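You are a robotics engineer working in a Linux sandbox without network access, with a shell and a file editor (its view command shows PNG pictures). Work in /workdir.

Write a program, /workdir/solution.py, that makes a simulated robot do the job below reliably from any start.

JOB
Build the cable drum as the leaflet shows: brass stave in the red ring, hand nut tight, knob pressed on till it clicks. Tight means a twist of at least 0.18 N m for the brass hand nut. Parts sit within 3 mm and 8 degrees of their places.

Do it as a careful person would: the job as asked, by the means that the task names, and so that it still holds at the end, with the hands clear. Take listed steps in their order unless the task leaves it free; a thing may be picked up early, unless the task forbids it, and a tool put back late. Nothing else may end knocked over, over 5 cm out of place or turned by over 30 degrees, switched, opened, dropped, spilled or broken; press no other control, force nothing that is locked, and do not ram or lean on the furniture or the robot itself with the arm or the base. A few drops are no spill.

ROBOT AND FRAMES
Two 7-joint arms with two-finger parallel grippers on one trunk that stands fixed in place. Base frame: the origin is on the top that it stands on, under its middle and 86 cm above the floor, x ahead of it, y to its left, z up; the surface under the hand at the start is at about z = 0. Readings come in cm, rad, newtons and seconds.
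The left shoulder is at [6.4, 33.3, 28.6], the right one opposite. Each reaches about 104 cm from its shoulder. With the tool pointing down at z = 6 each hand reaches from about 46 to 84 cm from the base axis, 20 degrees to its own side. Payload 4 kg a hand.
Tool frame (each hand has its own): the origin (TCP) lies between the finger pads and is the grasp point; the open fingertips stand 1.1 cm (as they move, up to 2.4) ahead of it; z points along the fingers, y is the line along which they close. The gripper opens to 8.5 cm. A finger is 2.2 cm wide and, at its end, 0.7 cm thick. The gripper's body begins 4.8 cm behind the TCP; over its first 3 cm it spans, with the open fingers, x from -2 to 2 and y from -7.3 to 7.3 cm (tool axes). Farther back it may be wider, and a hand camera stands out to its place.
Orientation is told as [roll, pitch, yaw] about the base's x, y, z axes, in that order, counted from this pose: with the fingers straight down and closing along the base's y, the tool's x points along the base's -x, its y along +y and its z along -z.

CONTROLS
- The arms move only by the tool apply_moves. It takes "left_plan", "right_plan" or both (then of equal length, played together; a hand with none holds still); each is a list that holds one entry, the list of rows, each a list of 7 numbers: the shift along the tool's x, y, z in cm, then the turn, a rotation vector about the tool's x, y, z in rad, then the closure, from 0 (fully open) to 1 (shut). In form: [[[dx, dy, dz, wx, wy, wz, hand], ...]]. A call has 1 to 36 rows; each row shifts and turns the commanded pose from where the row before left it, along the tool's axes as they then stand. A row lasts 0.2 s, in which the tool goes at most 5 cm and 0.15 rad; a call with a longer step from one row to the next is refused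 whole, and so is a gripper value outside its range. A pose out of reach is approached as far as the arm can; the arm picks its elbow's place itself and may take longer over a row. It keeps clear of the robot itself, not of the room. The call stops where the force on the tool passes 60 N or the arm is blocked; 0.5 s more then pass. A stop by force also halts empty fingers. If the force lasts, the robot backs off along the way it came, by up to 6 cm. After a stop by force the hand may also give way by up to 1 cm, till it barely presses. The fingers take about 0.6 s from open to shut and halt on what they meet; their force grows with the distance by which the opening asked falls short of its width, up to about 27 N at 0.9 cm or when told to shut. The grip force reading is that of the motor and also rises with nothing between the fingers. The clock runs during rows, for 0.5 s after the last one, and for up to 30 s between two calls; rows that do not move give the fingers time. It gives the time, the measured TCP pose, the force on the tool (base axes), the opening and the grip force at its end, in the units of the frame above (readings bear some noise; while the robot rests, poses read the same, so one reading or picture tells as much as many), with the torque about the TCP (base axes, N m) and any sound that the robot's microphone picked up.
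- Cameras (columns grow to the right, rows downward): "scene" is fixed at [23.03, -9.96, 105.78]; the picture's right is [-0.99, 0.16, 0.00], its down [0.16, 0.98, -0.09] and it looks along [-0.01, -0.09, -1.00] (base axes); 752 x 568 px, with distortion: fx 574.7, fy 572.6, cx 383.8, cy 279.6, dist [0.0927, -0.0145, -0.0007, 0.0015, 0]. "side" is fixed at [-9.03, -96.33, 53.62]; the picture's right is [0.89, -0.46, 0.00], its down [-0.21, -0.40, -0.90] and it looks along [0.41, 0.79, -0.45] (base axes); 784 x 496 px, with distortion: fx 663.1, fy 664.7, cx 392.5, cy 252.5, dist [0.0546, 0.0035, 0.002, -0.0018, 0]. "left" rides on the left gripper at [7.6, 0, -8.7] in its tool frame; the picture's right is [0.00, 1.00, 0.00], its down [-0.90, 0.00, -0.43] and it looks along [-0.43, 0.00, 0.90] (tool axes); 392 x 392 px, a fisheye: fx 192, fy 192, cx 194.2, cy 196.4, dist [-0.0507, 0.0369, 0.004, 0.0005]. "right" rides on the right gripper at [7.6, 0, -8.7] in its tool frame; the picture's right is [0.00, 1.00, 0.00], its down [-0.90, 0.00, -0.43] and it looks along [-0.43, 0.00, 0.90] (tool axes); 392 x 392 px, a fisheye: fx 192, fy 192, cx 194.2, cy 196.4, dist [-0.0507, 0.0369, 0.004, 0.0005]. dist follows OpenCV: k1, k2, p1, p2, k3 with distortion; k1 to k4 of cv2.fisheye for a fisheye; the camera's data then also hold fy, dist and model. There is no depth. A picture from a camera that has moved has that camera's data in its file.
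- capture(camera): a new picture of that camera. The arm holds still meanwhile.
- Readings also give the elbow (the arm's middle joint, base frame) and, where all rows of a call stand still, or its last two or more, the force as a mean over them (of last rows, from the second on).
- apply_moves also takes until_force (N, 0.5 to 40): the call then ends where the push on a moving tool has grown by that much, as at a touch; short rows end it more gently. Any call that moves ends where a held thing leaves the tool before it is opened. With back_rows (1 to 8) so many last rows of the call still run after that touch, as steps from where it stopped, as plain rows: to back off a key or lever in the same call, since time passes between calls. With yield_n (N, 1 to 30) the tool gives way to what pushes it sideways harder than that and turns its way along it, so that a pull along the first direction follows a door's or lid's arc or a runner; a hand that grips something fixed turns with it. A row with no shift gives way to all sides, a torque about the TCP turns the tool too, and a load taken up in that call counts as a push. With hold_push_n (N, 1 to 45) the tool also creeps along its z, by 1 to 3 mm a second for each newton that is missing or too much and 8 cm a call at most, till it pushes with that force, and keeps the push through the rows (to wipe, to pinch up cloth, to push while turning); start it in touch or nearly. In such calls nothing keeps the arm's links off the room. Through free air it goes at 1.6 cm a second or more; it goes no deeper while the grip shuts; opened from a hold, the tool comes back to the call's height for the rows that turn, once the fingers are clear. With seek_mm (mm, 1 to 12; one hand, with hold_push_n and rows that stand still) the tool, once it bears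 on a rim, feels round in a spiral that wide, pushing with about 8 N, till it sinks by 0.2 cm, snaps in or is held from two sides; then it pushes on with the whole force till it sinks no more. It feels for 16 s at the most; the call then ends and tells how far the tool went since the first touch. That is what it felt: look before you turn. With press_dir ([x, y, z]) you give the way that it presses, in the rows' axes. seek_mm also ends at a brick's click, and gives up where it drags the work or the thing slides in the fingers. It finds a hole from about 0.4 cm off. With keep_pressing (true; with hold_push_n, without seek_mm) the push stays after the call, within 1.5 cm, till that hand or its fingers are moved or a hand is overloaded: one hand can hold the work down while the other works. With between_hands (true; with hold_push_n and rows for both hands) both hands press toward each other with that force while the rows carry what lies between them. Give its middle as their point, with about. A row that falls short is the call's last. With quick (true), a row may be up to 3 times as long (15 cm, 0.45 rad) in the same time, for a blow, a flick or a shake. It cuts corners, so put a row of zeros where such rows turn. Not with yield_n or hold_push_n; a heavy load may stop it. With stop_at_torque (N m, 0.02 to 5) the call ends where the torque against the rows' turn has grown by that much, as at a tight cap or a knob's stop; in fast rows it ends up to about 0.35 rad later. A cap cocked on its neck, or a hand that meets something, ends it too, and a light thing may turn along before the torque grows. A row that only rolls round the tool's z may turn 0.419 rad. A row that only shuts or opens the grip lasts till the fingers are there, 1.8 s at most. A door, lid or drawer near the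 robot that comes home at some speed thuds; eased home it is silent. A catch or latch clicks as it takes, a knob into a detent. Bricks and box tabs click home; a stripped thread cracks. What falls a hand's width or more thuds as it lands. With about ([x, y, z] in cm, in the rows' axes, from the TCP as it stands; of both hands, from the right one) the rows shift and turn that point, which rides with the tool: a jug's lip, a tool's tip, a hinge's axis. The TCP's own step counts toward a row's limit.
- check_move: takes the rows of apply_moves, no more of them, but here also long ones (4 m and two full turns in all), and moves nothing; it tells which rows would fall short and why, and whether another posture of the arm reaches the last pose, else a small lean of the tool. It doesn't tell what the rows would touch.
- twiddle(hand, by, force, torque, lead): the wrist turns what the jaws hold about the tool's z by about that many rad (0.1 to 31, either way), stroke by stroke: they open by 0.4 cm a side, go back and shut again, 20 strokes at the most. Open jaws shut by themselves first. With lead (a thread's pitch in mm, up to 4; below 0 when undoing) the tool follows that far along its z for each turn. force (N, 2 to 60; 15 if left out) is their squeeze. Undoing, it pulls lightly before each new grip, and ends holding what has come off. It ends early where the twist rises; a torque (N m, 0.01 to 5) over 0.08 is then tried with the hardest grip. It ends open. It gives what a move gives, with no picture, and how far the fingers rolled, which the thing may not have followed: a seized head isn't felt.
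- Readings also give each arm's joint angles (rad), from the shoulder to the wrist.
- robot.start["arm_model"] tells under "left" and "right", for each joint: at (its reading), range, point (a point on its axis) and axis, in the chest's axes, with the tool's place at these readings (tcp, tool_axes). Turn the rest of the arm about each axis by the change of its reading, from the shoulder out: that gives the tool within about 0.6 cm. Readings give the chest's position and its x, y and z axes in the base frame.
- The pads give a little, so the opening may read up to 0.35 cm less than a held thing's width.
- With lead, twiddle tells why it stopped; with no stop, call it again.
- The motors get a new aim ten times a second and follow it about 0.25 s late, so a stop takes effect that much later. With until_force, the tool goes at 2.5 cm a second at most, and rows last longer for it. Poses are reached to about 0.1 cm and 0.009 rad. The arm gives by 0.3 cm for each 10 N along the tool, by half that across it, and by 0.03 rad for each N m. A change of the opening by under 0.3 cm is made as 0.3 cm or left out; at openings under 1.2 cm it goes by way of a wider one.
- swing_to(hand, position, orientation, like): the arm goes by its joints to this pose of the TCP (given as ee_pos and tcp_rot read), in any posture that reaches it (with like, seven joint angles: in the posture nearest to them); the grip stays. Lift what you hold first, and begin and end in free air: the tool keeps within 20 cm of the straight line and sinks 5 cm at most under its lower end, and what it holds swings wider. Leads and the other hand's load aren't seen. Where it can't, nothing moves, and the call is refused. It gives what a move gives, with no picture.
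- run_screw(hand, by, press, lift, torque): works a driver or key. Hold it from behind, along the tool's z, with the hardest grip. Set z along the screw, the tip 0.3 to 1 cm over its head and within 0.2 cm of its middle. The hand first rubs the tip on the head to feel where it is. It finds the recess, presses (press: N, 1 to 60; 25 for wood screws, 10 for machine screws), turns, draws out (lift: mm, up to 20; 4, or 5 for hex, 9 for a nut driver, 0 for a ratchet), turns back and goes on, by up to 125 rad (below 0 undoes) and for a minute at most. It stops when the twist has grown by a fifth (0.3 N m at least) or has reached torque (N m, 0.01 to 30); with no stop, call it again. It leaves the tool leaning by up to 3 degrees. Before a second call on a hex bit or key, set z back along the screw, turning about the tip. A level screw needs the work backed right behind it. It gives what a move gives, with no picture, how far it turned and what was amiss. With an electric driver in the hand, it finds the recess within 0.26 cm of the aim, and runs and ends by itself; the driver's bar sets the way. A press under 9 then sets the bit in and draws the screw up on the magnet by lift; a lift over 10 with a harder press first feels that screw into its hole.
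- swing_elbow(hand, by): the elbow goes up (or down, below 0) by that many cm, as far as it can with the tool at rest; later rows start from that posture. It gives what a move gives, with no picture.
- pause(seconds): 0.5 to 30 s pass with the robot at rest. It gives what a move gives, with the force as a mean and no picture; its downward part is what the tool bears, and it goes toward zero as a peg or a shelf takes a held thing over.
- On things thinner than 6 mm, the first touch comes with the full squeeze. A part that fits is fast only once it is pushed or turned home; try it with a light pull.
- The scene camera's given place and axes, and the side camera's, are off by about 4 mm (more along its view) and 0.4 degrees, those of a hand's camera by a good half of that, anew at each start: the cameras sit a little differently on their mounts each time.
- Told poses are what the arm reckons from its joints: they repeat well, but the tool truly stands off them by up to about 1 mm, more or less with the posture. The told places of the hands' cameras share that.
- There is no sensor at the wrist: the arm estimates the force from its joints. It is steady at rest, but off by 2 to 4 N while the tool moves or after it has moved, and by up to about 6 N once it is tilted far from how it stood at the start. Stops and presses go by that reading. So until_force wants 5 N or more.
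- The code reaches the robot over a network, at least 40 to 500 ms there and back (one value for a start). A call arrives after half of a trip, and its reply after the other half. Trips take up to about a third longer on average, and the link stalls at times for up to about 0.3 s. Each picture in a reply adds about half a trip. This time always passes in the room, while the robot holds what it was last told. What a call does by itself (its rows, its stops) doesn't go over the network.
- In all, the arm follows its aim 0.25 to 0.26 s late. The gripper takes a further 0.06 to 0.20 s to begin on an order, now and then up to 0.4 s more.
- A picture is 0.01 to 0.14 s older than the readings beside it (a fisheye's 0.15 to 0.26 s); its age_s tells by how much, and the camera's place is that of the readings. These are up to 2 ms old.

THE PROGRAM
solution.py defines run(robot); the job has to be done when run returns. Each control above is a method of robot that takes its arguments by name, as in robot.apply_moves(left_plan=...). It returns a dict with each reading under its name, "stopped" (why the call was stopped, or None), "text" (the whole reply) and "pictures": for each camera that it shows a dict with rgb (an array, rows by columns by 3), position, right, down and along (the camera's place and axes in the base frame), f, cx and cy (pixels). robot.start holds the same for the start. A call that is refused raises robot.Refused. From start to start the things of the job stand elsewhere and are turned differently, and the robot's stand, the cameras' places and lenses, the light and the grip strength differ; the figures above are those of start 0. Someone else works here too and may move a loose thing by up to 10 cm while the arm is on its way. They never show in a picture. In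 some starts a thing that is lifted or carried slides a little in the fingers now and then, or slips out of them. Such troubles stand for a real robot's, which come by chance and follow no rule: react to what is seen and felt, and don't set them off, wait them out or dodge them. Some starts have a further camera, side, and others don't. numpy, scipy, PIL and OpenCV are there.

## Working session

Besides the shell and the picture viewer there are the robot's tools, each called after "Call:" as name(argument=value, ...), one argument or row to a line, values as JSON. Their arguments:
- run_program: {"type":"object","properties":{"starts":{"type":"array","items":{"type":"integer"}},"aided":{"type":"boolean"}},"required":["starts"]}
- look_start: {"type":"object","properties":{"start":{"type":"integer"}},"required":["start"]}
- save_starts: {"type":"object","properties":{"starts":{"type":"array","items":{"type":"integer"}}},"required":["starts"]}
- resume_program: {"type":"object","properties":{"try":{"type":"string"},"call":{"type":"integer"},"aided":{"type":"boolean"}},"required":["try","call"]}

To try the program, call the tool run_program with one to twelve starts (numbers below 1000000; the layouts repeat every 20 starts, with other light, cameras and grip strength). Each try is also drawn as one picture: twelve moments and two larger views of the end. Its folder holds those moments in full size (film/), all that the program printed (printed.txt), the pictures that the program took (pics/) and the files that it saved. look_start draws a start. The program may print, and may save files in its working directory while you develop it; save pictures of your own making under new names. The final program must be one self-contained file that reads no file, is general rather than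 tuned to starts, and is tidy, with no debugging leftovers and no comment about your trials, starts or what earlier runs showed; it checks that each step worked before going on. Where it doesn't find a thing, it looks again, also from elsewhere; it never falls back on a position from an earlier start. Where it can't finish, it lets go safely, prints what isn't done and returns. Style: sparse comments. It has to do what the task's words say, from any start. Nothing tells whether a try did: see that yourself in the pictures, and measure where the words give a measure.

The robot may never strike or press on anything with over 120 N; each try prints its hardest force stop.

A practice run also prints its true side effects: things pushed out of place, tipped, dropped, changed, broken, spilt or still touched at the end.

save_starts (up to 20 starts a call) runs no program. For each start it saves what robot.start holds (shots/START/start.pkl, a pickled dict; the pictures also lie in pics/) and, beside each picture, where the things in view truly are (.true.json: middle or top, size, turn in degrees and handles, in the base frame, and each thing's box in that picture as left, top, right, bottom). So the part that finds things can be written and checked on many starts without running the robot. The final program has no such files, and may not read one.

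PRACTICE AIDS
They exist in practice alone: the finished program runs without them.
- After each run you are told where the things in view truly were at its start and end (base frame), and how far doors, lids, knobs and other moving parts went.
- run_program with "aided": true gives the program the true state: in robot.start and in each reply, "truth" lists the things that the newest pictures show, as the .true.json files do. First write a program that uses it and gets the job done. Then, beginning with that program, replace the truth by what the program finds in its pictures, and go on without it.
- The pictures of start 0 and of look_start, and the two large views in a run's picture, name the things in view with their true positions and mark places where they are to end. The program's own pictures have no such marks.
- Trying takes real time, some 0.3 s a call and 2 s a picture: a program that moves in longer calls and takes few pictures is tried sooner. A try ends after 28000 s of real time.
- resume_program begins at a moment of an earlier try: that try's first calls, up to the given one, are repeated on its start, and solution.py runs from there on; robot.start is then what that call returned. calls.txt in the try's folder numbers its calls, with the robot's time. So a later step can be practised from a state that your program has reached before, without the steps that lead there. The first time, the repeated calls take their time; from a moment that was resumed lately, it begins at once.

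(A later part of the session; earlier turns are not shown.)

```bash
cd /workdir; cat src/50_arm.py src/60_hand.py
```

```text
# ---------------------------------------------------------------- arms

def tip_depth(gap):
    """How far the fingertips stand ahead of the TCP at this opening."""
    return np.sqrt(5.75 ** 2 - (gap / 2 - 0.57) ** 2) - 3.31


def block(x0, x1, y0, y1, z0, z1, radius, pitch):
    """Balls (x, y, z, radius) that fill a box."""
    lines = [np.linspace(a + 0.75 * radius, b - 0.75 * radius, max(2, int(np.ceil((b - a - 1.5 * radius) / pitch)) + 1))
             for a, b in ((x0, x1), (y0, y1), (z0, z1))]
    return np.array([(*centre, radius) for centre in itertools.product(*lines)])


def strut(start, end, radius, offset):
    return np.array([(x, y, z, radius) for y, z in np.linspace(start, end, 5) for x in (-offset, offset)])


def finger(gap):
    tip, y = tip_depth(gap), gap / 2
    bend = (5.6 + 0.15 * gap, -6.8 - 0.25 * gap)
    return [block(-1.1, 1.1, y, y + 0.7, tip - 0.6, tip, 0.12, 0.7),
            block(-1.1, 1.1, y, y + 1.3, tip - 3.75, tip - 0.65, 0.2, 1.0),
            block(-1.4, 1.4, y, y + 2.7, tip - 5.6, tip - 3.9, 0.6, 1.9),
            strut((1.6, -8.0), (y + 0.8, tip - 4.5), 0.7, 1.3),
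            strut((y + 2.2, tip - 4.9), bend, 0.9, 0.8), strut((3.1, -9.3), bend, 0.9, 0.8)]


PALM = block(-2, 2, -4.2, 4.2, -9.7, -4.8, 0.6, 1.3)
PALM = PALM[(np.abs(PALM[:, 0]) > 1.5) | (PALM[:, 2] > -5.5)]
WRIST = np.vstack([
    np.column_stack([polar(2.85, around(12)), np.full((12, 2), (-10.5, 1.0))]),
    block(-5.7, -3.3, -2, 2, -12.8, -8.1, 1.0, 1.7), block(4, 8.5, -4.7, 4.7, -20.5, -15.5, 2.2, 3.1),
    [(0, 0, -13.5, 4.0), (0, 0, -17.5, 4.4), (0, 0, -21.5, 4.6), (0, 0, -26, 5.0), (8.3, 0, -10.2, 2.2),
     (5.2, 0, -12, 1.6)]])


@lru_cache(maxsize=None)
def jaw_pieces(gap):
    one = finger(gap)
    return one + [piece * (1, -1, 1, 1) for piece in one] + [PALM]


def hand_balls(gap, load=None):
    """The gripper at this opening and what it holds, in the tool frame."""
    balls = jaw_pieces(round(float(gap), 1)) + [WRIST]
    if load:
        points = np.vstack([cloud[::len(cloud) // 40 + 1] for cloud in (load.body.hull, load.body.skin[0])])
        points = carry(load.pose, points)
        balls = balls + [np.column_stack([points, np.zeros(len(points))])]
    return np.vstack(balls)


def placed(poses, balls):
    """The centres of the balls at each of the poses."""
    return balls[:, :3] @ np.swapaxes(poses[..., :3, :3], -1, -2) + poses[..., None, :3, 3]


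def hand_clearance(things, poses, balls, limit=3.0, floor=0.0):
    return clearance(things, placed(poses, balls), balls[:, 3], limit, floor)


def sweep_balls(*gaps):
    """The gripper at these openings, with a margin that grows from the fingertips to the wrist."""
    balls = np.vstack([piece for gap in gaps for piece in jaw_pieces(round(gap, 1))[:-1]] + [PALM, WRIST])
    balls[:, 3] += np.clip(-0.08 * balls[:, 2], 0, 0.9)
    return balls


LIMB_SHARES = np.array([(1 - s, s, 0) for s in np.linspace(0.4, 1, 5)] + [(0, 1 - s, s) for s in np.linspace(0.2, 1, 5)])
LIMB_RADII = np.array([5.5, 5.5, 5.5, 6, 7, 6, 5.2, 5, 5.3, 6])


class Arm:
    """Kinematics of one arm. Its methods take stacks of postures."""

    def __init__(self, model, chest):
        self.axes = unit(np.array(model['axis']) @ chest[:3, :3].T)
        self.points = carry(chest, np.array(model['point']))
        self.home = np.array(model['at'])
        self.low, self.high = np.array(model['range']).T
        self.home_tool = chest @ frame(model['tcp'], turn(turn_vector(np.array(model['tool_axes']).T)))
        self.skews = np.cross(np.eye(3), self.axes[:, None])
        self.shoulder = self.points[1]
        self.signs = np.where(np.arange(7) % 2, 1, -np.sign(self.axes[0, 2]))

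    def links(self, q):
        angle = (q - self.home)[..., None, None]
        rots = np.eye(3) + np.sin(angle) * self.skews + (1 - np.cos(angle)) * (self.skews @ self.skews)
        links = np.zeros(q.shape + (4, 4))
        links[..., :3, :3], links[..., 3, 3] = rots, 1
        links[..., :3, 3] = self.points - (rots @ self.points[..., None])[..., 0]
        for i in range(1, 7):
            links[..., i, :, :] = links[..., i - 1, :, :] @ links[..., i, :, :]
        return links

    def joints(self, links):
        rots = links[..., :3, :3]
        return (rots @ self.points[..., None])[..., 0] + links[..., :3, 3], (rots @ self.axes[..., None])[..., 0]

    def tool(self, q):
        return self.links(q)[..., 6, :, :] @ self.home_tool

    def jacobian(self, q):
        links = self.links(q)
        tool = links[..., 6, :, :] @ self.home_tool
        points, axes = self.joints(links)
        linear = np.cross(axes, tool[..., None, :3, 3] - points) / 50
        return tool, np.swapaxes(np.concatenate([linear, axes], -1), -1, -2)

    def solve(self, goals, q, rounds=14):
        """Postures for the goals, reached from q by the least motion, and how far each falls short."""
        q = np.array(q, float)
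        for _ in range(rounds):
            tool, jacobian = self.jacobian(q)
            error = np.hstack([(goals[:, :3, 3] - tool[:, :3, 3]) / 50,
                               turn_vector(goals[:, :3, :3] @ np.swapaxes(tool[:, :3, :3], 1, 2))])
            across = np.swapaxes(jacobian, 1, 2)
            step = (across @ np.linalg.solve(jacobian @ across + 1e-4 * np.eye(6), error[..., None]))[..., 0]
            q += step / np.maximum(1, np.abs(step).max(1, keepdims=True) / 0.6)
        return q, np.linalg.norm(error, axis=1) * 50

    def postures(self, goals):
        """For each goal, postures with the elbow up and to either side. Those that miss it are NaN."""
        wrists = goals[:, :3, 3] - 31 * goals[:, :3, 2] - self.shoulder
        bearing = np.arctan2(wrists[:, 1], wrists[:, 0])
        seeds = np.array([(0.7 * side, 0.6, 0.8 * side, 1.9, -0.8 * side, 0.7, 0) for side in (0, -1, 1)])
        seeds = seeds * self.signs + np.eye(7)[0] * bearing[:, None, None] * self.axes[0, 2]
        goals = np.repeat(goals, seeds.shape[1], 0)
        q = seeds.reshape(-1, 7)
        across = np.swapaxes(self.tool(q)[:, :3, :3], 1, 2) @ goals[:, :3, :3]
        roll = np.arctan2(across[:, 1, 0] - across[:, 0, 1], across[:, 0, 0] + across[:, 1, 1])
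        q[:, 6] += roll * np.sign(self.axes[6] @ self.home_tool[:3, 2])
        q, miss = self.solve(goals, q)
        q = wrap(q)
        q[(miss > 0.02) | (self.room_to_turn(q) < 0.06)] = np.nan
        return q.reshape(seeds.shape)

    def trace(self, q, poses):
        """The postures that the controller passes when it leads the tool from q through the poses."""
        path = [q]
        for pose in poses:
            q, miss = self.solve(pose[None], path[-1][None], 3)
            if miss[0] > 0.1 or np.abs(q[0] - path[-1]).max() > 0.5:
                return None
            path.append(q[0])
        path = np.array(path)
        return path if self.room_to_turn(path[1:]).min() > 0.04 else None

    def limbs(self, q):
        """Centres of balls along the upper arm and forearm."""
        points = self.joints(self.links(q))[0]
        return LIMB_SHARES @ points[..., 1::2, :]

    def clearance(self, things, q, balls, limit=3.0):
        centres = np.concatenate([placed(self.tool(q), balls), self.limbs(q)], -2)
        return clearance(things, centres, np.r_[balls[:, 3], LIMB_RADII], limit)

    def room_to_turn(self, q):
        return np.minimum(q - self.low, self.high - q).min(-1)

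    def strain(self, q):
        """A cost that grows near the joints' limits and near postures in which the tool loses a direction."""
        agility = np.linalg.svd(self.jacobian(q)[1], compute_uv=False)[..., -1]
        return 6 * np.maximum(0.3 - self.room_to_turn(q), 0) + 15 * np.maximum(0.15 - agility, 0)

    def route(self, things, start, goal, balls):
        """Postures between which the joints can swing straight, from start to goal, clear of the things."""
        ends = self.clearance(things, np.array([start, goal]), balls)

        def free(q):
            left = np.abs(q[:, None] - (start, goal)).max(2)
            return self.clearance(things, q, balls) > np.minimum((ends - 0.3 + 4 * left).min(1), 1.8)

        def open_leg(a, b):
            q = np.linspace(a, b, int(np.abs(b - a).max() / 0.025) + 3)
            tcp = self.tool(q)[:, :3, 3]
            bow = np.linalg.norm(tcp - np.linspace(tcp[0], tcp[-1], len(q)), axis=1).max()
            return bow < 15 and tcp[:, 2].min() > min(tcp[0, 2], tcp[-1, 2]) - 3.5 and free(q[::4]).all() and free(q).all()

        if open_leg(start, goal):
            return [goal]
        random = np.random.default_rng(0)
        for spread in (0.0, 0.25, 0.5):
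            shares = np.clip(random.uniform(-0.2, 1.2, (150, 1)), 0, 1)
            vias = start + (goal - start) * shares + random.normal(0, spread, (150, 7))
            lifted = self.tool(vias)
            lifted[:, :3, 3] += random.uniform(0, 1, (150, 1)) * (random.normal(0, 5, (150, 3)) + 20 * EZ)
            vias = self.solve(lifted, vias, 6)[0]
            nodes = np.vstack([start, goal, vias[(self.room_to_turn(vias) > 0.1) & free(vias)]])
            steps = np.abs(nodes[:, None] - nodes)
            costs, checked = steps.max(2) + 0.2 * steps.sum(2) + 0.3, set()
            for _ in range(150):
                before = dijkstra(costs, indices=0, return_predecessors=True)[1]
                if before[1] < 0:
                    break
                path = [1]
                while path[0]:
                    path.insert(0, before[path[0]])
                for leg in zip(path, path[1:]):
                    if leg not in checked and not open_leg(*nodes[list(leg)]):
                        costs[leg] = 0
                        break
                    checked.add(leg)
                else:
                    return list(nodes[path[1:]])
        raise Unreachable('no clear way for the arm')


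# ---------------------------------------------------------------- the robot

OPEN, TOUCH = 8.52, 8
HAND_CAMERA = frame((7.58, 0, -8.73), Rotation.from_euler('xyz', (-0.4437, 0, np.pi / 2)).as_matrix())
TRUNK = [rod((0, 0, 0), (0, 0, 5), 4.9), rod((0, 0, 5), (0, 0, 9), 3.5), rod((-1.2, 0, 11), (-30, 0, 130), 2.4),
         Thing(Body('bracket', [box(-12.5, 6.6, -3.1, 3.1, 8.5, 13)]), np.eye(4))]


def stages(start, end, pace=1.0, roll=0.13):
    """Poses along the straight way from start to end, at most pace cm and roll rad apart."""
    distance, angle = apart(start, end)
    count = int(max(distance / pace, angle / roll)) + 1
    return [between(start, end, (i + 1) / count) for i in range(count)]


class Link:
    """The robot with its latest readings and what it has heard."""

    def __init__(self, robot):
        self.robot, self.readings, self.sounds = robot, robot.start, ''

    def call(self, control, **arguments):
        try:
            self.readings = getattr(self.robot, control)(**arguments)
        except self.robot.Refused as refusal:
            raise Unreachable(f'{control} was refused: {refusal}') from refusal
        self.sounds += str(self.readings.get('heard') or '')
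        return self.readings['stopped']


class Hand:
    """One arm with its gripper and camera. load is what it holds, placed in the tool frame."""

    def __init__(self, link, side):
        self.link, self.side = link, side
        start = link.readings
        chest = frame(start['chest position'], np.array(start['chest axes']).T)
        self.arm = Arm(start['arm_model'][side], chest)
        self.mount = Mount(HAND_CAMERA)
        self.closure, self.load, self.settled = 0.0, None, True
        foot = self.arm.points[0] * (1, 1, 0)
        self.column = [rod(foot, foot + 22 * EZ, 5.0), rod(foot + 22 * EZ, foot + 34 * EZ, 7.0)]

    def reading(self, name):
        return np.array(self.link.readings[f'{self.side}_{name}'], float)

    @property
    def pose(self):
        return frame(self.reading('ee_pos'), Rotation.from_euler('xyz', self.reading('tcp_rot')).as_matrix() @ TOOL_DOWN)

    @property
    def posture(self):
        return self.reading('joint angles')

    @property
    def gap(self):
        return float(self.reading('finger_gap'))

    @property
    def balls(self):
        return hand_balls(self.gap, self.load)

    def as_obstacle(self):
        shoulder, elbow, wrist = self.arm.joints(self.arm.links(self.posture))[0][1::2]
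        ends = ((shoulder, elbow, 7), (elbow, wrist, 6.5), (wrist, carry(self.pose, -3 * EZ), 9.5))
        return self.column + [rod(a - 6 * unit(b - a), b + 6 * unit(b - a), radius, 2.0) for a, b, radius in ends]

    def as_blockers(self, jaws_only):
        pieces = jaw_pieces(round(self.gap, 1)) + ([] if jaws_only else [WRIST])
        limbs = np.column_stack([self.arm.limbs(self.posture), LIMB_RADII])
        return ([np.column_stack([placed(self.pose, piece), piece[:, 3]]) for piece in pieces]
                + ([] if jaws_only else [limbs[:5], limbs[4:]]))

    def follow(self, poses, **options):
        """Leads the tool through the poses, one a row. Gives the reason if it was stopped."""
        self.settled = False
        for first in range(0, len(poses), 34):
            rows, last = [], self.pose
            for pose in poses[first:first + 34]:
                step = inverse(last) @ pose
                rows.append([*map(float, step[:3, 3]), *map(float, turn_vector(step[:3, :3])), self.closure])
                last = pose
            stopped = self.link.call('apply_moves', **{f'{self.side}_plan': [rows]}, **options)
            if stopped:
                return stopped
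        return None

    def glide(self, *goals, pace=3.0, **options):
        ways = [stages(a, b, pace) for a, b in zip([self.pose, *goals], goals)]
        return self.follow(sum(ways, []), **options)

    def ease(self, *goals, pace=1.0):
        """Glides to the goals, and raises Trouble at a touch."""
        stopped = self.glide(*goals, pace=pace, until_force=TOUCH)
        if stopped:
            raise Trouble(f'the hand was stopped: {stopped}')

    @property
    def twist(self):
        """The torque against a clockwise turn, seen from above. It is off by an amount that changes slowly."""
        return self.reading('torque')[2]

    @property
    def holds(self):
        return self.load is not None and self.gap > 0.3

    @property
    def held(self):
        return Thing(self.load.body, self.pose @ self.load.pose)

    def open_to(self, gap):
        self.closure = float(np.clip(1 - gap / OPEN, 0, 1))
        return self.follow([self.pose])

    def swing(self, posture, pose):
        self.settled = False
        return self.link.call('swing_to', hand=self.side, position=pose[:3, 3].tolist(), like=posture.tolist(),
                              orientation=Rotation.from_matrix(pose[:3, :3] @ TOOL_DOWN).as_euler('xyz').tolist())

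    def traced(self, things, posture, poses, balls, room):
        """The posture at the end of a glide through the poses, if that keeps room from the things."""
        path = self.arm.trace(posture, poses)
        return path[-1] if path is not None and self.arm.clearance(things, path[1:], balls).min() > room else None

    def travel(self, things, posture):
        """Goes to the posture by a clear way: along straight lines where the arm can, else by its joints."""
        for via in self.arm.route(things, self.posture, posture, self.balls):
            pose = self.arm.tool(via)
            room = min(1.8, self.arm.clearance(things, np.array([self.posture, via]), self.balls).min() - 0.2)
            end = self.traced(things, self.posture, stages(self.pose, pose, 1.5, 0.07), self.balls, room)
            if end is not None and np.abs(end - via).max() < 0.25:
                stopped = self.glide(pose, pace=2.0 if self.load else 4.0)
            else:
                stopped = self.swing(via, pose)
            if stopped:
                raise Trouble(f'the arm was stopped on its way: {stopped}')

    def options(self, things, goals, costs, balls, room, start=None):
        """(cost, goal's index, posture) for the goals that can be reached with room to spare, the cheapest first."""
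        goals, costs = np.asarray(goals), np.asarray(costs, float)
        index = np.flatnonzero(hand_clearance(things, goals, balls, room + 0.1) > room)
        if not len(index):
            return []
        postures = self.arm.postures(goals[index])
        row, column = np.nonzero(~np.isnan(postures[..., 0]))
        index, postures = index[row], postures[row, column]
        gaps = clearance(things, self.arm.limbs(postures), LIMB_RADII, 6.0)
        steps = np.abs(postures - (self.posture if start is None else start))
        costs = (costs[index] + self.arm.strain(postures) + 0.1 * (6 - gaps) + 0.25 * steps.max(1) + 0.05 * steps.sum(1)
                 + 0.4 * np.abs(postures[:, 2]))
        return [(costs[i], index[i], postures[i]) for i in np.argsort(costs) if gaps[i] > 1.5]

    def viewpoints(self, target, distance):
        """Tool poses from which the camera has the target well in view, and how far each leans."""
        leans = [np.zeros(3)] + list(with_z(polar(0.4, around(6)), 0))
        rots = np.array([turn(lean) @ turn(EZ * yaw) @ TOOL_DOWN for lean in leans for yaw in around(12)])
        reach = self.mount.pose[:3, 3] + distance * unit(np.array((-0.15, 0, 1)))
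        return np.array([frame(target - rot @ reach, rot) for rot in rots]), np.arccos(-rots[:, 2, 2].clip(-1, 1))
```

```bash
cd /workdir; cat src/70_bench.py src/80_grip.py
```

```text
# ---------------------------------------------------------------- the bench

UNSEEN = Thing(Body('what may stand on the bench', [box(-60, 120, -110, 110, 0, 8.5)]), np.eye(4))
DRUM_SEEN, DRUM_GONE = 0.37, 0.34
SLANT = 0.5


class Bench:
    """The robot's two hands, what is known of the things around them, and the pictures that tell it."""

    def __init__(self, robot):
        self.link = Link(robot)
        self.hands = [Hand(self.link, side) for side in HANDS]
        self.hand = self.worker = self.hands[0]
        self.room, self.trays, self.loose, self.taken, self.shots = [], [], [], [], []
        self.base = self.leaflet = None

    def other(self, hand):
        return self.hands[hand is self.hands[0]]

    def obstacles(self, hand=None):
        hand = hand or self.hand
        return TRUNK + hand.column + self.other(hand).as_obstacle() + self.room + self.trays + self.loose + [self.base]

    def shot(self, camera, picture):
        blockers = [piece for hand in self.hands for piece in hand.as_blockers(hand.side == camera)]
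        if camera not in HANDS:
            return Shot(picture, Mount(camera_pose(picture)), blockers=blockers)
        hand = self.hands[HANDS.index(camera)]
        return Shot(picture, hand.mount, hand.pose, blockers)

    def look(self, camera=None):
        if not all(hand.settled for hand in self.hands):
            self.link.call('pause', seconds=0.5)
            for hand in self.hands:
                hand.settled = True
        camera = camera or self.hand.side
        return self.shot(camera, self.link.robot.capture(camera=camera)['pictures'][camera])

    def go_to_first(self, hand, postures):
        """Goes to the first of the postures to which there is a way, and gives its index."""
        for index, posture in enumerate(postures[:5]):
            with suppress(Unreachable):
                hand.travel(self.obstacles(hand) + [UNSEEN], posture)
                return index
        raise Unreachable(f'the {hand.side} arm finds no way to where it should be')

    def look_at(self, target, distance, unlike=(), slant=0.0):
        """A picture of the target from above, with the camera turned otherwise than in the shots unlike."""
        views = [self.hand.viewpoints(target, distance * scale) for scale in (1, 1.25)]
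        goals = np.concatenate([poses for poses, _ in views])
        costs = np.concatenate([2 * leans + 0.8 * i for i, (_, leans) in enumerate(views)])
        for shot in unlike:
            costs += 3 * np.maximum(goals[:, :3, 0] @ shot.carrier[:3, 0] + 0.2, 0)
        if slant:
            eyes = (goals @ self.hand.mount.pose)[:, :3, 3]
            costs += 7 * np.maximum(slant - np.arccos(unit(eyes - target)[:, 2]), 0) + 4 * self.base.hides(eyes, target + EZ)
        options = self.hand.options(self.obstacles() + [UNSEEN], goals, costs, self.hand.balls, 2.0)
        self.go_to_first(self.hand, [posture for _, _, posture in options])
        return self.look()

    def survey_spots(self):
        """Points on either side of the base, along the wall, where the parts are laid out."""
        x, y, _ = local(self.leaflet, self.base.pose[:3, 3])
        return carry(self.leaflet, np.array([(-12, y + 20, 1), (-24, y + 19, 1), (-25, y - 14, 1), (-25, y - 30, 1),
                                             (-12, y - 28, 1), (-12, y - 14, 1)]))

    def park(self, hand):
        """Takes a hand out of the way of the other."""
        worker = self.other(hand)
        postures = worker.arm.postures(np.array([frame(spot + EZ * z, turn(EZ * yaw) @ TOOL_DOWN) for z in (5, 20)
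                                                 for spot in self.survey_spots() for yaw in (0, 2)])).reshape(-1, 7)
        postures = postures[~np.isnan(postures[:, 0])]
        swept = np.vstack([worker.arm.limbs(postures).reshape(-1, 3), worker.arm.tool(postures)[:, :3, 3]])
        arm, start = hand.arm, hand.posture
        folded = np.random.default_rng(0).uniform((-2.5, -1.0, -0.6, 1.6, 0, 0.4, 0), (2.5, 0.5, 0.6, 2.25, 0, 1.6, 0), (1500, 7))
        folded[:, 6] = np.clip(start[6], -2.5, 2.5)
        tools, limbs = arm.tool(folded)[:, :3, 3], arm.limbs(folded)
        gaps = cKDTree(swept).query(np.concatenate([limbs, tools[:, None]], 1))[0].min(1)
        fine = (arm.clearance(self.obstacles(hand) + [UNSEEN], folded, hand.balls, 5.0) > 3.5) & (tools[:, 2] > 28) & (limbs[:, -1, 2] < 66)
        costs = (0.25 * np.maximum(35 - gaps, 0) + 0.1 * np.maximum(local(self.leaflet, tools)[:, 0] + 10, 0)
                 + np.abs(folded - start).max(1))
        self.go_to_first(hand, folded[fine][np.argsort(costs[fine])])

    def set_room(self, leaflet):
        self.leaflet = leaflet
        self.room = [Thing(SHEET, leaflet @ SHEET_LEAN, 0.6)] + [Thing(body, leaflet) for body in KEEP_OUT]

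    def looks_at(self, target, count, slant=0.0):
        shots = []
        for _ in range(count):
            shots.append(self.look_at(target, 23, shots, slant))
        return shots

    def get_bearings(self):
        """Finds the drum and the leaflet in the fixed cameras, and chooses the hand that is nearer to them."""
        pictures, shots = self.link.readings['pictures'], []
        for _ in range(3):
            shots += [self.shot(camera, pictures[camera]) for camera in pictures]
            self.base = find_base(shots)
            leaflet = self.base and find_leaflet(shots, self.base.middle)
            if leaflet is not None:
                break
            for hand in self.hands:
                hand.glide(shifted(hand.pose, 4 * EZ + 7 * EY * np.sign(hand.arm.shoulder[1])), until_force=8)
            pictures = {camera: self.link.robot.capture(camera=camera)['pictures'][camera] for camera in pictures}
        else:
            raise Trouble('the drum shaft and the leaflet are not in sight')
        self.set_room(leaflet)
        self.hand = self.worker = min(self.hands, key=lambda hand: np.linalg.norm(hand.arm.shoulder - self.base.middle))
        self.park(self.other(self.hand))

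    def calibrate(self, shots):
        """Corrects the hand camera's mount, and the drum's place, from looks at the drum from several sides."""
        self.base = fit(self.base.body, self.base.pose, shots, FLAT, (4, 4, 3, 3, 2, 1.5, 1.5, 1.2), mount=self.hand.mount)

    def survey(self):
        spots = self.survey_spots()
        shots = [self.look_at(spot, 22, self.shots[i:i + 1]) for i, spot in enumerate(spots[:2])]
        shots += self.looks_at(self.base.pose[:3, 3] + EZ, 3)
        self.shots = shots + [self.look_at(spot, 22, self.shots[i:i + 1]) for i, spot in enumerate(spots[2:], 5)]

    def patch(self, shots, further=0):
        """The stretch of the bench on which the parts are laid out, or a wider one."""
        y = local(self.leaflet, self.base.pose[:3, 3])[1]
        return Patch(shots, self.leaflet, (-40 - 3 * further, 2), (y - 43 - further, y + 33 + further))

    def fixtures(self):
        return TRUNK + self.hands[0].column + self.hands[1].column + [Thing(SHEET_MASK, self.leaflet @ SHEET_LEAN), self.base]

    def known(self, but=None):
        return [thing for thing in self.fixtures() + self.trays + self.loose if thing is not but]

    def find_trays(self):
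        """The two trays, with the staves and the washer on them."""
        for attempt in range(4):
            self.survey()
            self.base = find_base(self.shots) or self.base
            self.calibrate(self.shots)
            if attempt < 2 and any(self.drum_is_gone(shot) for shot in self.shots):
                continue
            patch, self.trays, self.loose = self.patch(self.shots), [], []
            for full, tray, stuff, slots in ((FULL_RACK, STAVE_TRAY, AMBER, RACK),
                                             (FULL_POST, SMALL_TRAY, STEEL, [(WASHER, 1.8 * EZ)])):
                found = find_tray(full, patch.spots(stuff, 1.25, 3, self.known())[0][:8], self.shots, self.known())
                if found:
                    self.trays.append(Thing(tray, found.pose))
                    self.loose += [Thing(body, found.pose @ frame(offset)) for body, offset in slots]
            if len(self.trays) == 2:
                return patch
        raise Trouble('the trays are not in sight')

    def take_stock(self):
        self.get_bearings()
        patch, doubtful = self.find_trays(), []
        for body in (FLANGE, CRANK, COLLAR, BEARING, NUT, SPROCKET, KNOB, SLEEVE):
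            found, worth = find_part(body, patch, self.known())
            if worth > PLAUSIBLE:
                self.loose.append(found)
            else:
                doubtful.append(found or Thing(body, self.base.pose))
        for part in doubtful:
            self.loose.append(self.search(part))

    def search(self, lost):
        """Looks for a part: below where it was lost, then around there, then all over the bench."""
        body, near, shots = lost.body, lost.middle * (1, 1, 0) + EZ, []
        rings = [near + with_z(polar(radius, around(count)), 0) for radius, count in ((11, 4), (28, 8))]
        at_drum = np.vstack([with_z(polar(3.5, around(6)), 8 if self.covered else 2), with_z(polar(8, around(12)), 1)])
        hints, origins = [near], [part for part in self.taken[-1:] if part.body is body]
        for spots, enough in zip(([near] * 2, rings[0], self.survey_spots(), rings[1], self.survey_spots()),
                                 (PLAUSIBLE, PLAUSIBLE, PLAUSIBLE, 0.19, 0.16)):
            for spot in spots:
                if -56 < local(self.leaflet, spot)[0] < 2:
                    with suppress(Unreachable):
                        beside = [shot for shot in shots if np.hypot(*(shot.eye - spot)[:2]) < 14]
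                        shots.append(self.look_at(spot, 23, beside, SLANT * (len(shots) < 2)))
            found, worth = find_part(body, self.patch(shots, 6), self.known(), hints, origins)
            if found and 0.1 < worth < SURE:
                with suppress(Unreachable):
                    shots += self.looks_at(found.middle, 2, SLANT)
                found, worth = find_part(body, self.patch(shots, 6), self.known(), [found.middle], origins)
            if worth > enough:
                return found
            hints = [near, *carry(self.base.pose, at_drum)]
        raise Impasse(f'the {body.name} is not in sight')

    def free_spots(self, body):
        """Places on the bare bench near the drum with room for the body and the hand, the best first."""
        spots = self.base.pose[:3, 3] + with_z(np.vstack([polar(r, around(30)) for r in (12, 15, 18, 22, 26)]), 0)
        things = self.known() + self.room
        gaps = clearance(things, spots[:, None] + EZ * np.array([[0.5], [11], [22]]), np.array([body.reach, 5, 8]), 4, -99)
        bare = seen_as(self.shots, spots[:, None] + with_z(polar(body.reach + 1, around(8)), 0), WOOD)[0].mean(1)
        reach = np.abs(np.linalg.norm((spots - self.worker.arm.shoulder)[:, :2], axis=1) - 45)
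        worth = np.where(gaps > 1, gaps + 5 * np.minimum(bare, 0.6) - 0.3 * np.maximum(reach - 12, 0), -99)
        chosen = []
        for i in np.argsort(-worth):
            if worth[i] > 2 and all(np.linalg.norm(spots[i] - spot) > 5 for spot in chosen):
                chosen.append(spots[i])
        return chosen[:5]

    def sight_part(self, part, shots):
        """The loose part, corrected by close shots. Raises Trouble if they do not show it there."""
        others = self.known(but=part)
        steady = abs(steady_tilt(part.body, part.pose) - tilt(part.pose)) < 0.003
        fits = [fit(part.body, pose, shots[-1:] if steady else shots, FLAT if steady else LEANING, others=others)
                for pose in (part.pose, slide(part.body, part.pose, shots[-1:], window(0.75, 0.15), others)[0])]
        found, worth = max(((found, merit(found, shots[-1:], others)) for found in fits), key=merit_of)
        if worth < DOUBTFUL:
            raise Trouble(f'the {part.body.name} is not where it was')
        return found

    @property
    def covered(self):
        """Whether the flange is over the staves, where it hides how the drum is turned."""
        return bool(self.trays) and not any(part.body is FLANGE for part in self.loose)

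    def drum_in_view(self, shot, others=()):
        return shot.shows(carry(self.base.pose, with_z(polar(6, around(16)), 1.2)), others).mean() > 0.6

    def sight_drum(self, shot, others=()):
        """Corrects the drum's place from a close shot. False if the shot does not show it there."""
        body, others = self.base.body, list(others) + self.loose
        slack = FLAT if self.drum_in_view(shot, others) and not self.covered else UNTURNED
        found = fit(body, self.base.pose, [shot], slack, others=others)
        rivals = [self.base.pose @ spin(angle) for angle in (-0.17, 0.17) if slack is FLAT]
        if found.support < 0.45:
            rivals.append(slide(body, self.base.pose, [shot], window(1.6, 0.2), others)[0])
        for pose in rivals:
            moved = fit(body, pose, [shot], slack, (4, 3, 2, 1.5), others)
            found = moved if moved.support > found.support + 0.07 else found
        if found.support > DRUM_SEEN:
            self.base = found
        return found.support > DRUM_SEEN

    def drum_is_gone(self, shot):
        """Whether a shot that has the drum's place well in view shows no drum there."""
        return (self.drum_in_view(shot) and np.linalg.norm(self.base.middle - shot.eye) < 38
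                and fit(self.base.body, self.base.pose, [shot], UNTURNED, others=self.loose).support < DRUM_GONE)

    def find_drum(self):
        """Looks for the drum around the place where it stood. Gives how far it has been moved."""
        hand, body, before, shots = self.hand, self.base.body, self.base.pose, []
        hand.ease(raised(hand.pose, max(19 - placed(hand.pose, hand.balls)[:, 2].min(), 0)), pace=2.0)
        for _ in range(4):
            shots.append(self.look_at(before[:3, 3] + 12 * EZ, 23, shots))
            if hand.load:
                shots[-1].clear = shots[-1].without([hand.held])
            if len(shots) == 1:
                continue
            patch = Patch(shots, before, (-20, 20), (-20, 20), [6.9 if self.covered else 1.2], 0.6)
            for centre in patch.spots(BLACK, 6.3, others=self.loose)[0][:3]:
                guesses = [slide(body, frame(centre * (1, 1, 0), before[:3, :3]) @ spin(a), shots, window(2.4, 0.2))
                           for a in np.linspace(-0.45, 0.45, 11)]
                found = fit(body, max(guesses, key=merit_of)[0], shots, FLAT, (4, 3, 2, 1.5), self.loose)
                if found.support > DRUM_SEEN:
                    unturned = fit(body, frame(found.pose[:3, 3], before[:3, :3]), shots, UNTURNED, others=self.loose)
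                    self.base = unturned if apart(found.pose, before)[1] < 0.05 and self.covered else found
                    return apart(self.base.pose, before)[0]
        raise Impasse('the drum is not in sight')

    def sight_load(self, shot):
        """Corrects how the hand holds its load, which may have slid between the fingers. Gives how well it shows."""
        hand, held = self.hand, self.hand.held
        closing, axis = hand.pose[:3, 1], held.pose[:3, 2]
        across = np.cross(closing, axis)
        starts = held.pose, slide(held.body, held.pose, [shot], np.outer(np.arange(-0.6, 0.65, 0.1), across), [self.base])[0]
        found, slid = (fit(held.body, pose, [shot], HELD_BY_FLATS if held.body is SPROCKET else HELD, others=[self.base],
                           axes=np.column_stack([across, closing, axis])) for pose in starts)
        found = slid if slid.support > found.support + 0.07 else found
        if found.support > 0.35:
            hand.load = Thing(held.body, inverse(hand.pose) @ found.pose)
        return found.support


# ---------------------------------------------------------------- the steps and their grips

TURNS = 24
SPINS = np.array([spin(angle) for angle in around(TURNS)])
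CRUISE = 10.5

Grip = namedtuple('Grip', 'cost width opening poses')  # the tool's poses on a part, at each turn about it
Plan = namedtuple('Plan', 'cost pose grip turn way posture')  # the part's pose, the way up, the posture at its top


def with_openings(cost, width, poses):
    return [Grip(cost, width, width + 1.8, poses), Grip(cost + 0.7, width, width + 0.8, poses)]


def band_grips(body, width, band, best_lean, place=0.0, spins=SPINS, extra=0.0):
    """Grips across a band of the body, about an upright axis at x = place."""
    low, high = band
    tip, line, grips = tip_depth(width), np.linspace(low, high, 21)[:, None] * EZ, []
    heights = np.linspace(low, high, 7)[3:6] if high - low > 2 else [(low + high) / 2]
    itself, balls = [Thing(body, np.eye(4))], hand_balls(width + 0.6)
    for lean, height, across, depth in itertools.product(
            np.radians(np.arange(-105, 106, 15)), heights, (0, -0.5, 0.5), (0.05, 0.2, 0.35, 0.55, 0.8, 1.2)):
        tool = frame(EZ * height, TOOL_DOWN @ turn(EY * lean)) @ frame((across, 0, depth - tip))
        x, _, z = local(tool, line).T
        inside = np.minimum(1.1 - np.abs(x), tip - z)
        held = np.mean(inside > 0) * (high - low) / min(high - low, 2.0)
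        poses = frame(EX * place) @ spins @ tool
        if (held > 0.4 and inside.max() > min(0.3, (high - low) / 2)
                and hand_clearance(itself, poses, balls, floor=-99).min() > 0.12):
            grips += with_openings(extra + 2.5 * (1 - min(held, 1)) + 1.5 * max(0.8 - inside.max(), 0) + 0.1 * (high - height)
                                   + 1.5 * abs(lean - best_lean) + 0.3 * abs(across), width, poses)
    return grips


def end_grips(body):
    """Grips from one end face to the other."""
    tool = frame(body.middle, np.column_stack([EY, EZ, EX]))
    return [grip for depth in (0.1, 0.6) for grip in with_openings(
        2 - depth, body.height, SPINS @ tool @ frame(EZ * (depth - tip_depth(body.height))))]


class Step:
    """A part, its seat in the drum, and the band of it that is pinched. Heights count from the seat.

    mouth: where the part meets its guide. catch: below this it is on its last guide. early: where it may be let go.
    folds: in how many ways it fits about its axis, and with what play. lean: how far the fingers best slant to that axis.
    """

    def __init__(self, body, seat, width, band, lean, catch, mouth=None, early=0.0, folds=TURNS, play=0.0):
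        self.body, self.seat, self.width, self.band, self.lean = body, frame(seat), width, band, lean
        self.catch, self.early, self.folds, self.play = catch, early, folds, play
        self.mouth = mouth or BASE.height - seat[2]
        self.hover = max(self.mouth + 3, CRUISE - seat[2])

    @cached_property
    def grips(self):
        if self.body is CRANK:
            return sorted((grip for x in (0, 1.5, 3) for grip in band_grips(
                CRANK, self.width - 0.11 * x, self.band, self.lean, x, SPINS[::12], 0.05 * x * x)), key=cost_of)
        spins = SPINS[2::4] if self.body is SPROCKET else SPINS  # the sprocket's hub has six flats
        return sorted(band_grips(self.body, self.width, self.band, self.lean, 0.0, spins), key=cost_of)

    @cached_property
    def any_grips(self):
        """Also those that only serve to move the part elsewhere."""
        more = end_grips(self.body) if self.body in TWO_ENDED else []
        if self.body is CRANK:
            more += band_grips(CRANK, 0.76, (1.0, 2.9), 0.0, CRANK_THROW)
        if self.body in STAVES:
            more += band_grips(self.body, 0.64, (5.95, 6.8), 1.2, extra=1.0)
        return sorted(self.grips + more, key=cost_of)


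STEPS = (
    [Step(SLEEVE, (0, 0, 1.2), 2.6, (0, 5), 0.6, catch=9.0)]
    + [Step(SILVER_STAVE if i else BRASS_STAVE, (*HOLES[i], 0.3), 1.4, (0.9, 5.9), 0.0, catch=0.5, mouth=0.9)
       for i in (1, 2, 3, 4, 5, 0)]
    + [Step(FLANGE, (0, 0, 6.2), 3.4, (0.7, 2.2), 0.5, catch=0.55, folds=6, play=0.025),
       Step(BEARING, (0, 0, 8.4), 3.5, (0, 1), 0.25, catch=1.9),
       Step(COLLAR, (0, 0, 9.4), 2.6, (0, 1.4), 0.25, catch=0.95),
       Step(SPROCKET, (0, 0, 10.8), 2.6, (0.45, 1.3), 0.25, catch=1.6, folds=6, play=0.06),
       Step(CRANK, (0, 0, 12.1), 2.7, (0, 0.9), 0.25, catch=0.45, folds=1, play=0.05),
       Step(WASHER, (0, 0, 13.0), 2.6, (0, 0.4), 0.25, catch=1.2, early=0.35),
       Step(NUT, (0, 0, 13.4), 3.2, (0.65, 1.6), 0.0, catch=1.1, early=0.75),
       Step(KNOB, (CRANK_THROW, 0, 13.0), 3.0, (1.8, 2.4), 0.0, catch=1.0, mouth=2.0, early=0.15)])


def step_for(body):
    return next(step for step in STEPS if step.body is body)


def alike(part):
    """The poses that a part may be taken to have."""
    return [part.pose] + [turned(part.body, part.pose, turn(np.pi * EX))] * (part.body in TWO_ENDED)


def ways_up(tools, rise, slant=0.0):
    """For each tool pose, shifts that lead it up by rise with the fingers on either side of a part.

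    With slant, the way bends toward the tool's own axis once the part is off the ground.
    """
    closing = tools[:, :3, 1]
    ups = unit(EZ - closing * closing[:, 2:])
    backs = unit((1 - slant) * ups - slant * tools[:, :3, 2])
    lengths = (np.maximum(rise, CRUISE + 2.4 - tools[:, 2, 3]) - 1.3) / np.maximum(backs[:, 2], 0.7)
    further = lengths[:, None, None] * np.array([0, 0, 0.2, 0.45, 0.7, 1])[:, None] * backs[:, None]
    return further + 1.3 * (np.arange(6) > 0)[:, None] * ups[:, None]


def reachings(hand, things, goals, ways, gaps, costs=0.0, start=None):
    """(cost, goal's index, posture at the way's top) for the goals that the hand can go down to along their ways."""
    balls, index = sweep_balls(*gaps), np.arange(len(goals))
    for stage in range(5):
        index = index[hand_clearance(things, shifted(goals[index], ways[index, stage]), balls, 0.2) > 0.1]
        if not len(index):
            return []
    beside = [thing for thing in things if thing.body not in (SMALL_TRAY, STAVE_TRAY)]
    costs = np.broadcast_to(costs, len(goals))[index] + 1.5 * (1 - hand_clearance(beside, goals[index], balls, 1.0, -99))
    options = hand.options(things, shifted(goals[index], ways[index, 5]), costs, balls, 0.5, start)
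    if not options:
        return []
    costs, chosen, tops = map(np.array, zip(*options))
    index, q, fine = index[chosen], tops, True
    for stage in (4, 3, 2, 0):
        before, (q, miss) = q, hand.arm.solve(shifted(goals[index], ways[index, stage]), q, 4)
        fine &= (miss < 0.05) & (hand.arm.room_to_turn(q) > 0.08) & (np.abs(q - before).max(1) < 0.5)
    fine &= clearance(things, hand.arm.limbs(q), LIMB_RADII) > 1.0
    costs += hand.arm.strain(q)
    return [(costs[i], index[i], tops[i]) for i in np.argsort(costs) if fine[i]]


def picks(hand, things, drum, part, grip, slant, failed):
    """Plans to take the part with this grip, the best first. Tool poses like the failed ones cost more."""
    threaded = drum.distance(part.middle) < 0.5 and part.middle[2] > 3
    rise = (BASE.height + 2 if threaded else CRUISE) - lowest(part.body, part.pose)
    plans = []
    for pose in alike(part):
        tools = pose @ grip.poses
        ways = ways_up(tools, rise, slant)
        costs = grip.cost + slant + sum(3.0 * ((tools * tool)[:, :3, :3].sum((1, 2)) > 2.85) for tool in failed)
        plans += [Plan(cost, pose, grip, i, ways[i], top) for cost, i, top in
                  reachings(hand, things, tools, ways, (grip.opening, grip.width), costs)]
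    return sorted(plans, key=cost_of)


def seatings(hand, things, drum, step, tools, width, start=None):
    """Reachings for tool poses that have the part on its seat or, failing that, well on its guide."""
    mouth = carry(drum.pose @ step.seat, EZ * (step.mouth + 0.5))
    blind = drum.hides((tools @ hand.mount.pose)[:, :3, 3], mouth)
    for rise in np.unique(np.minimum(step.early + np.array([0, 0.4, 0.8]), step.catch)):
        goals = shifted(tools, EZ * rise)
        options = reachings(hand, things, goals, ways_up(goals, step.hover - rise), (width + 0.8, width),
                            2 * blind + 3 * (rise - step.early), start)
        if options:
            break
    return options


def plan_to_seat(hand, things, drum, step, part, failed):
    """The best plan to take the part in a way in which it can also be seated, or None."""
    plans, seat = [], drum.pose @ step.seat
    for slant, grip in itertools.product((0.0, 1.0), step.grips):
        if plans and grip.cost + 4 * slant + 2 > min(plans, key=cost_of).cost:
            continue
        found = picks(hand, things, drum, part, grip, slant, failed)[:16]
        ends = found and seatings(hand, things, drum, step, seat @ grip.poses, grip.width, found[0].posture)
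        for plan in found:
            onward = [cost + 0.15 * np.abs(top - plan.posture).max() for cost, i, top in ends
                      if (i - plan.turn) % max(len(grip.poses) // step.folds, 1) == 0]
            if onward:
                plans.append(plan._replace(cost=plan.cost + min(onward)))
    return min(plans, key=cost_of, default=None)


def layings(hand, things, spots, tool, load, width):
    """(tool pose, way, posture at its top) to lay the load on one of the spots, as upright as it can be left."""
    held = tool @ load.pose
    axis = held[:3, 2] * (-1 if load.body in TWO_ENDED and held[2, 2] < 0 else 1)
    toward = unit(axis[:2]) if abs(axis[2]) < 0.9 else unit(np.cross(tool[:3, 1], EZ)[:2])
    for lean in np.radians(LAYING_TILTS.get(load.body, (0, 90))):
        rots = [swing(axis, np.r_[side * toward * np.sin(max(lean, 0.01)), np.cos(lean)]) @ held[:3, :3] for side in (1, -1)]
        poses = [frame(rot=rot) @ frame(-load.body.middle) for rot in rots[:1 + (abs(axis[2]) > 0.9 and abs(tilt(held) - lean) > 0.5)]]
        tools = np.concatenate([frame(spot) @ SPINS[::2] @ raised(pose, 0.1 - lowest(load.body, pose)) @ inverse(load.pose)
                                for spot in spots for pose in poses])
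        ways = ways_up(tools, CRUISE)
        costs = np.linspace(0, 1.5, len(tools))
        for _, i, top in reachings(hand, things, tools, ways, (width + 0.8, width), costs)[:8]:
            yield tools[i], ways[i], top


def plan_to_move(hand, things, drum, part, spots, failed):
    """A plan to take the part in any way in which it can be laid on one of the spots, or None."""
    for slant, grip in itertools.product((0.0, 1.0), step_for(part.body).any_grips):
        for plan in picks(hand, things, drum, part, grip, slant, failed)[:2]:
            tool = grip.poses[plan.turn]
            if next(layings(hand, things, spots, plan.pose @ tool, Thing(part.body, inverse(tool)), grip.width), None):
                return plan
    return None
```

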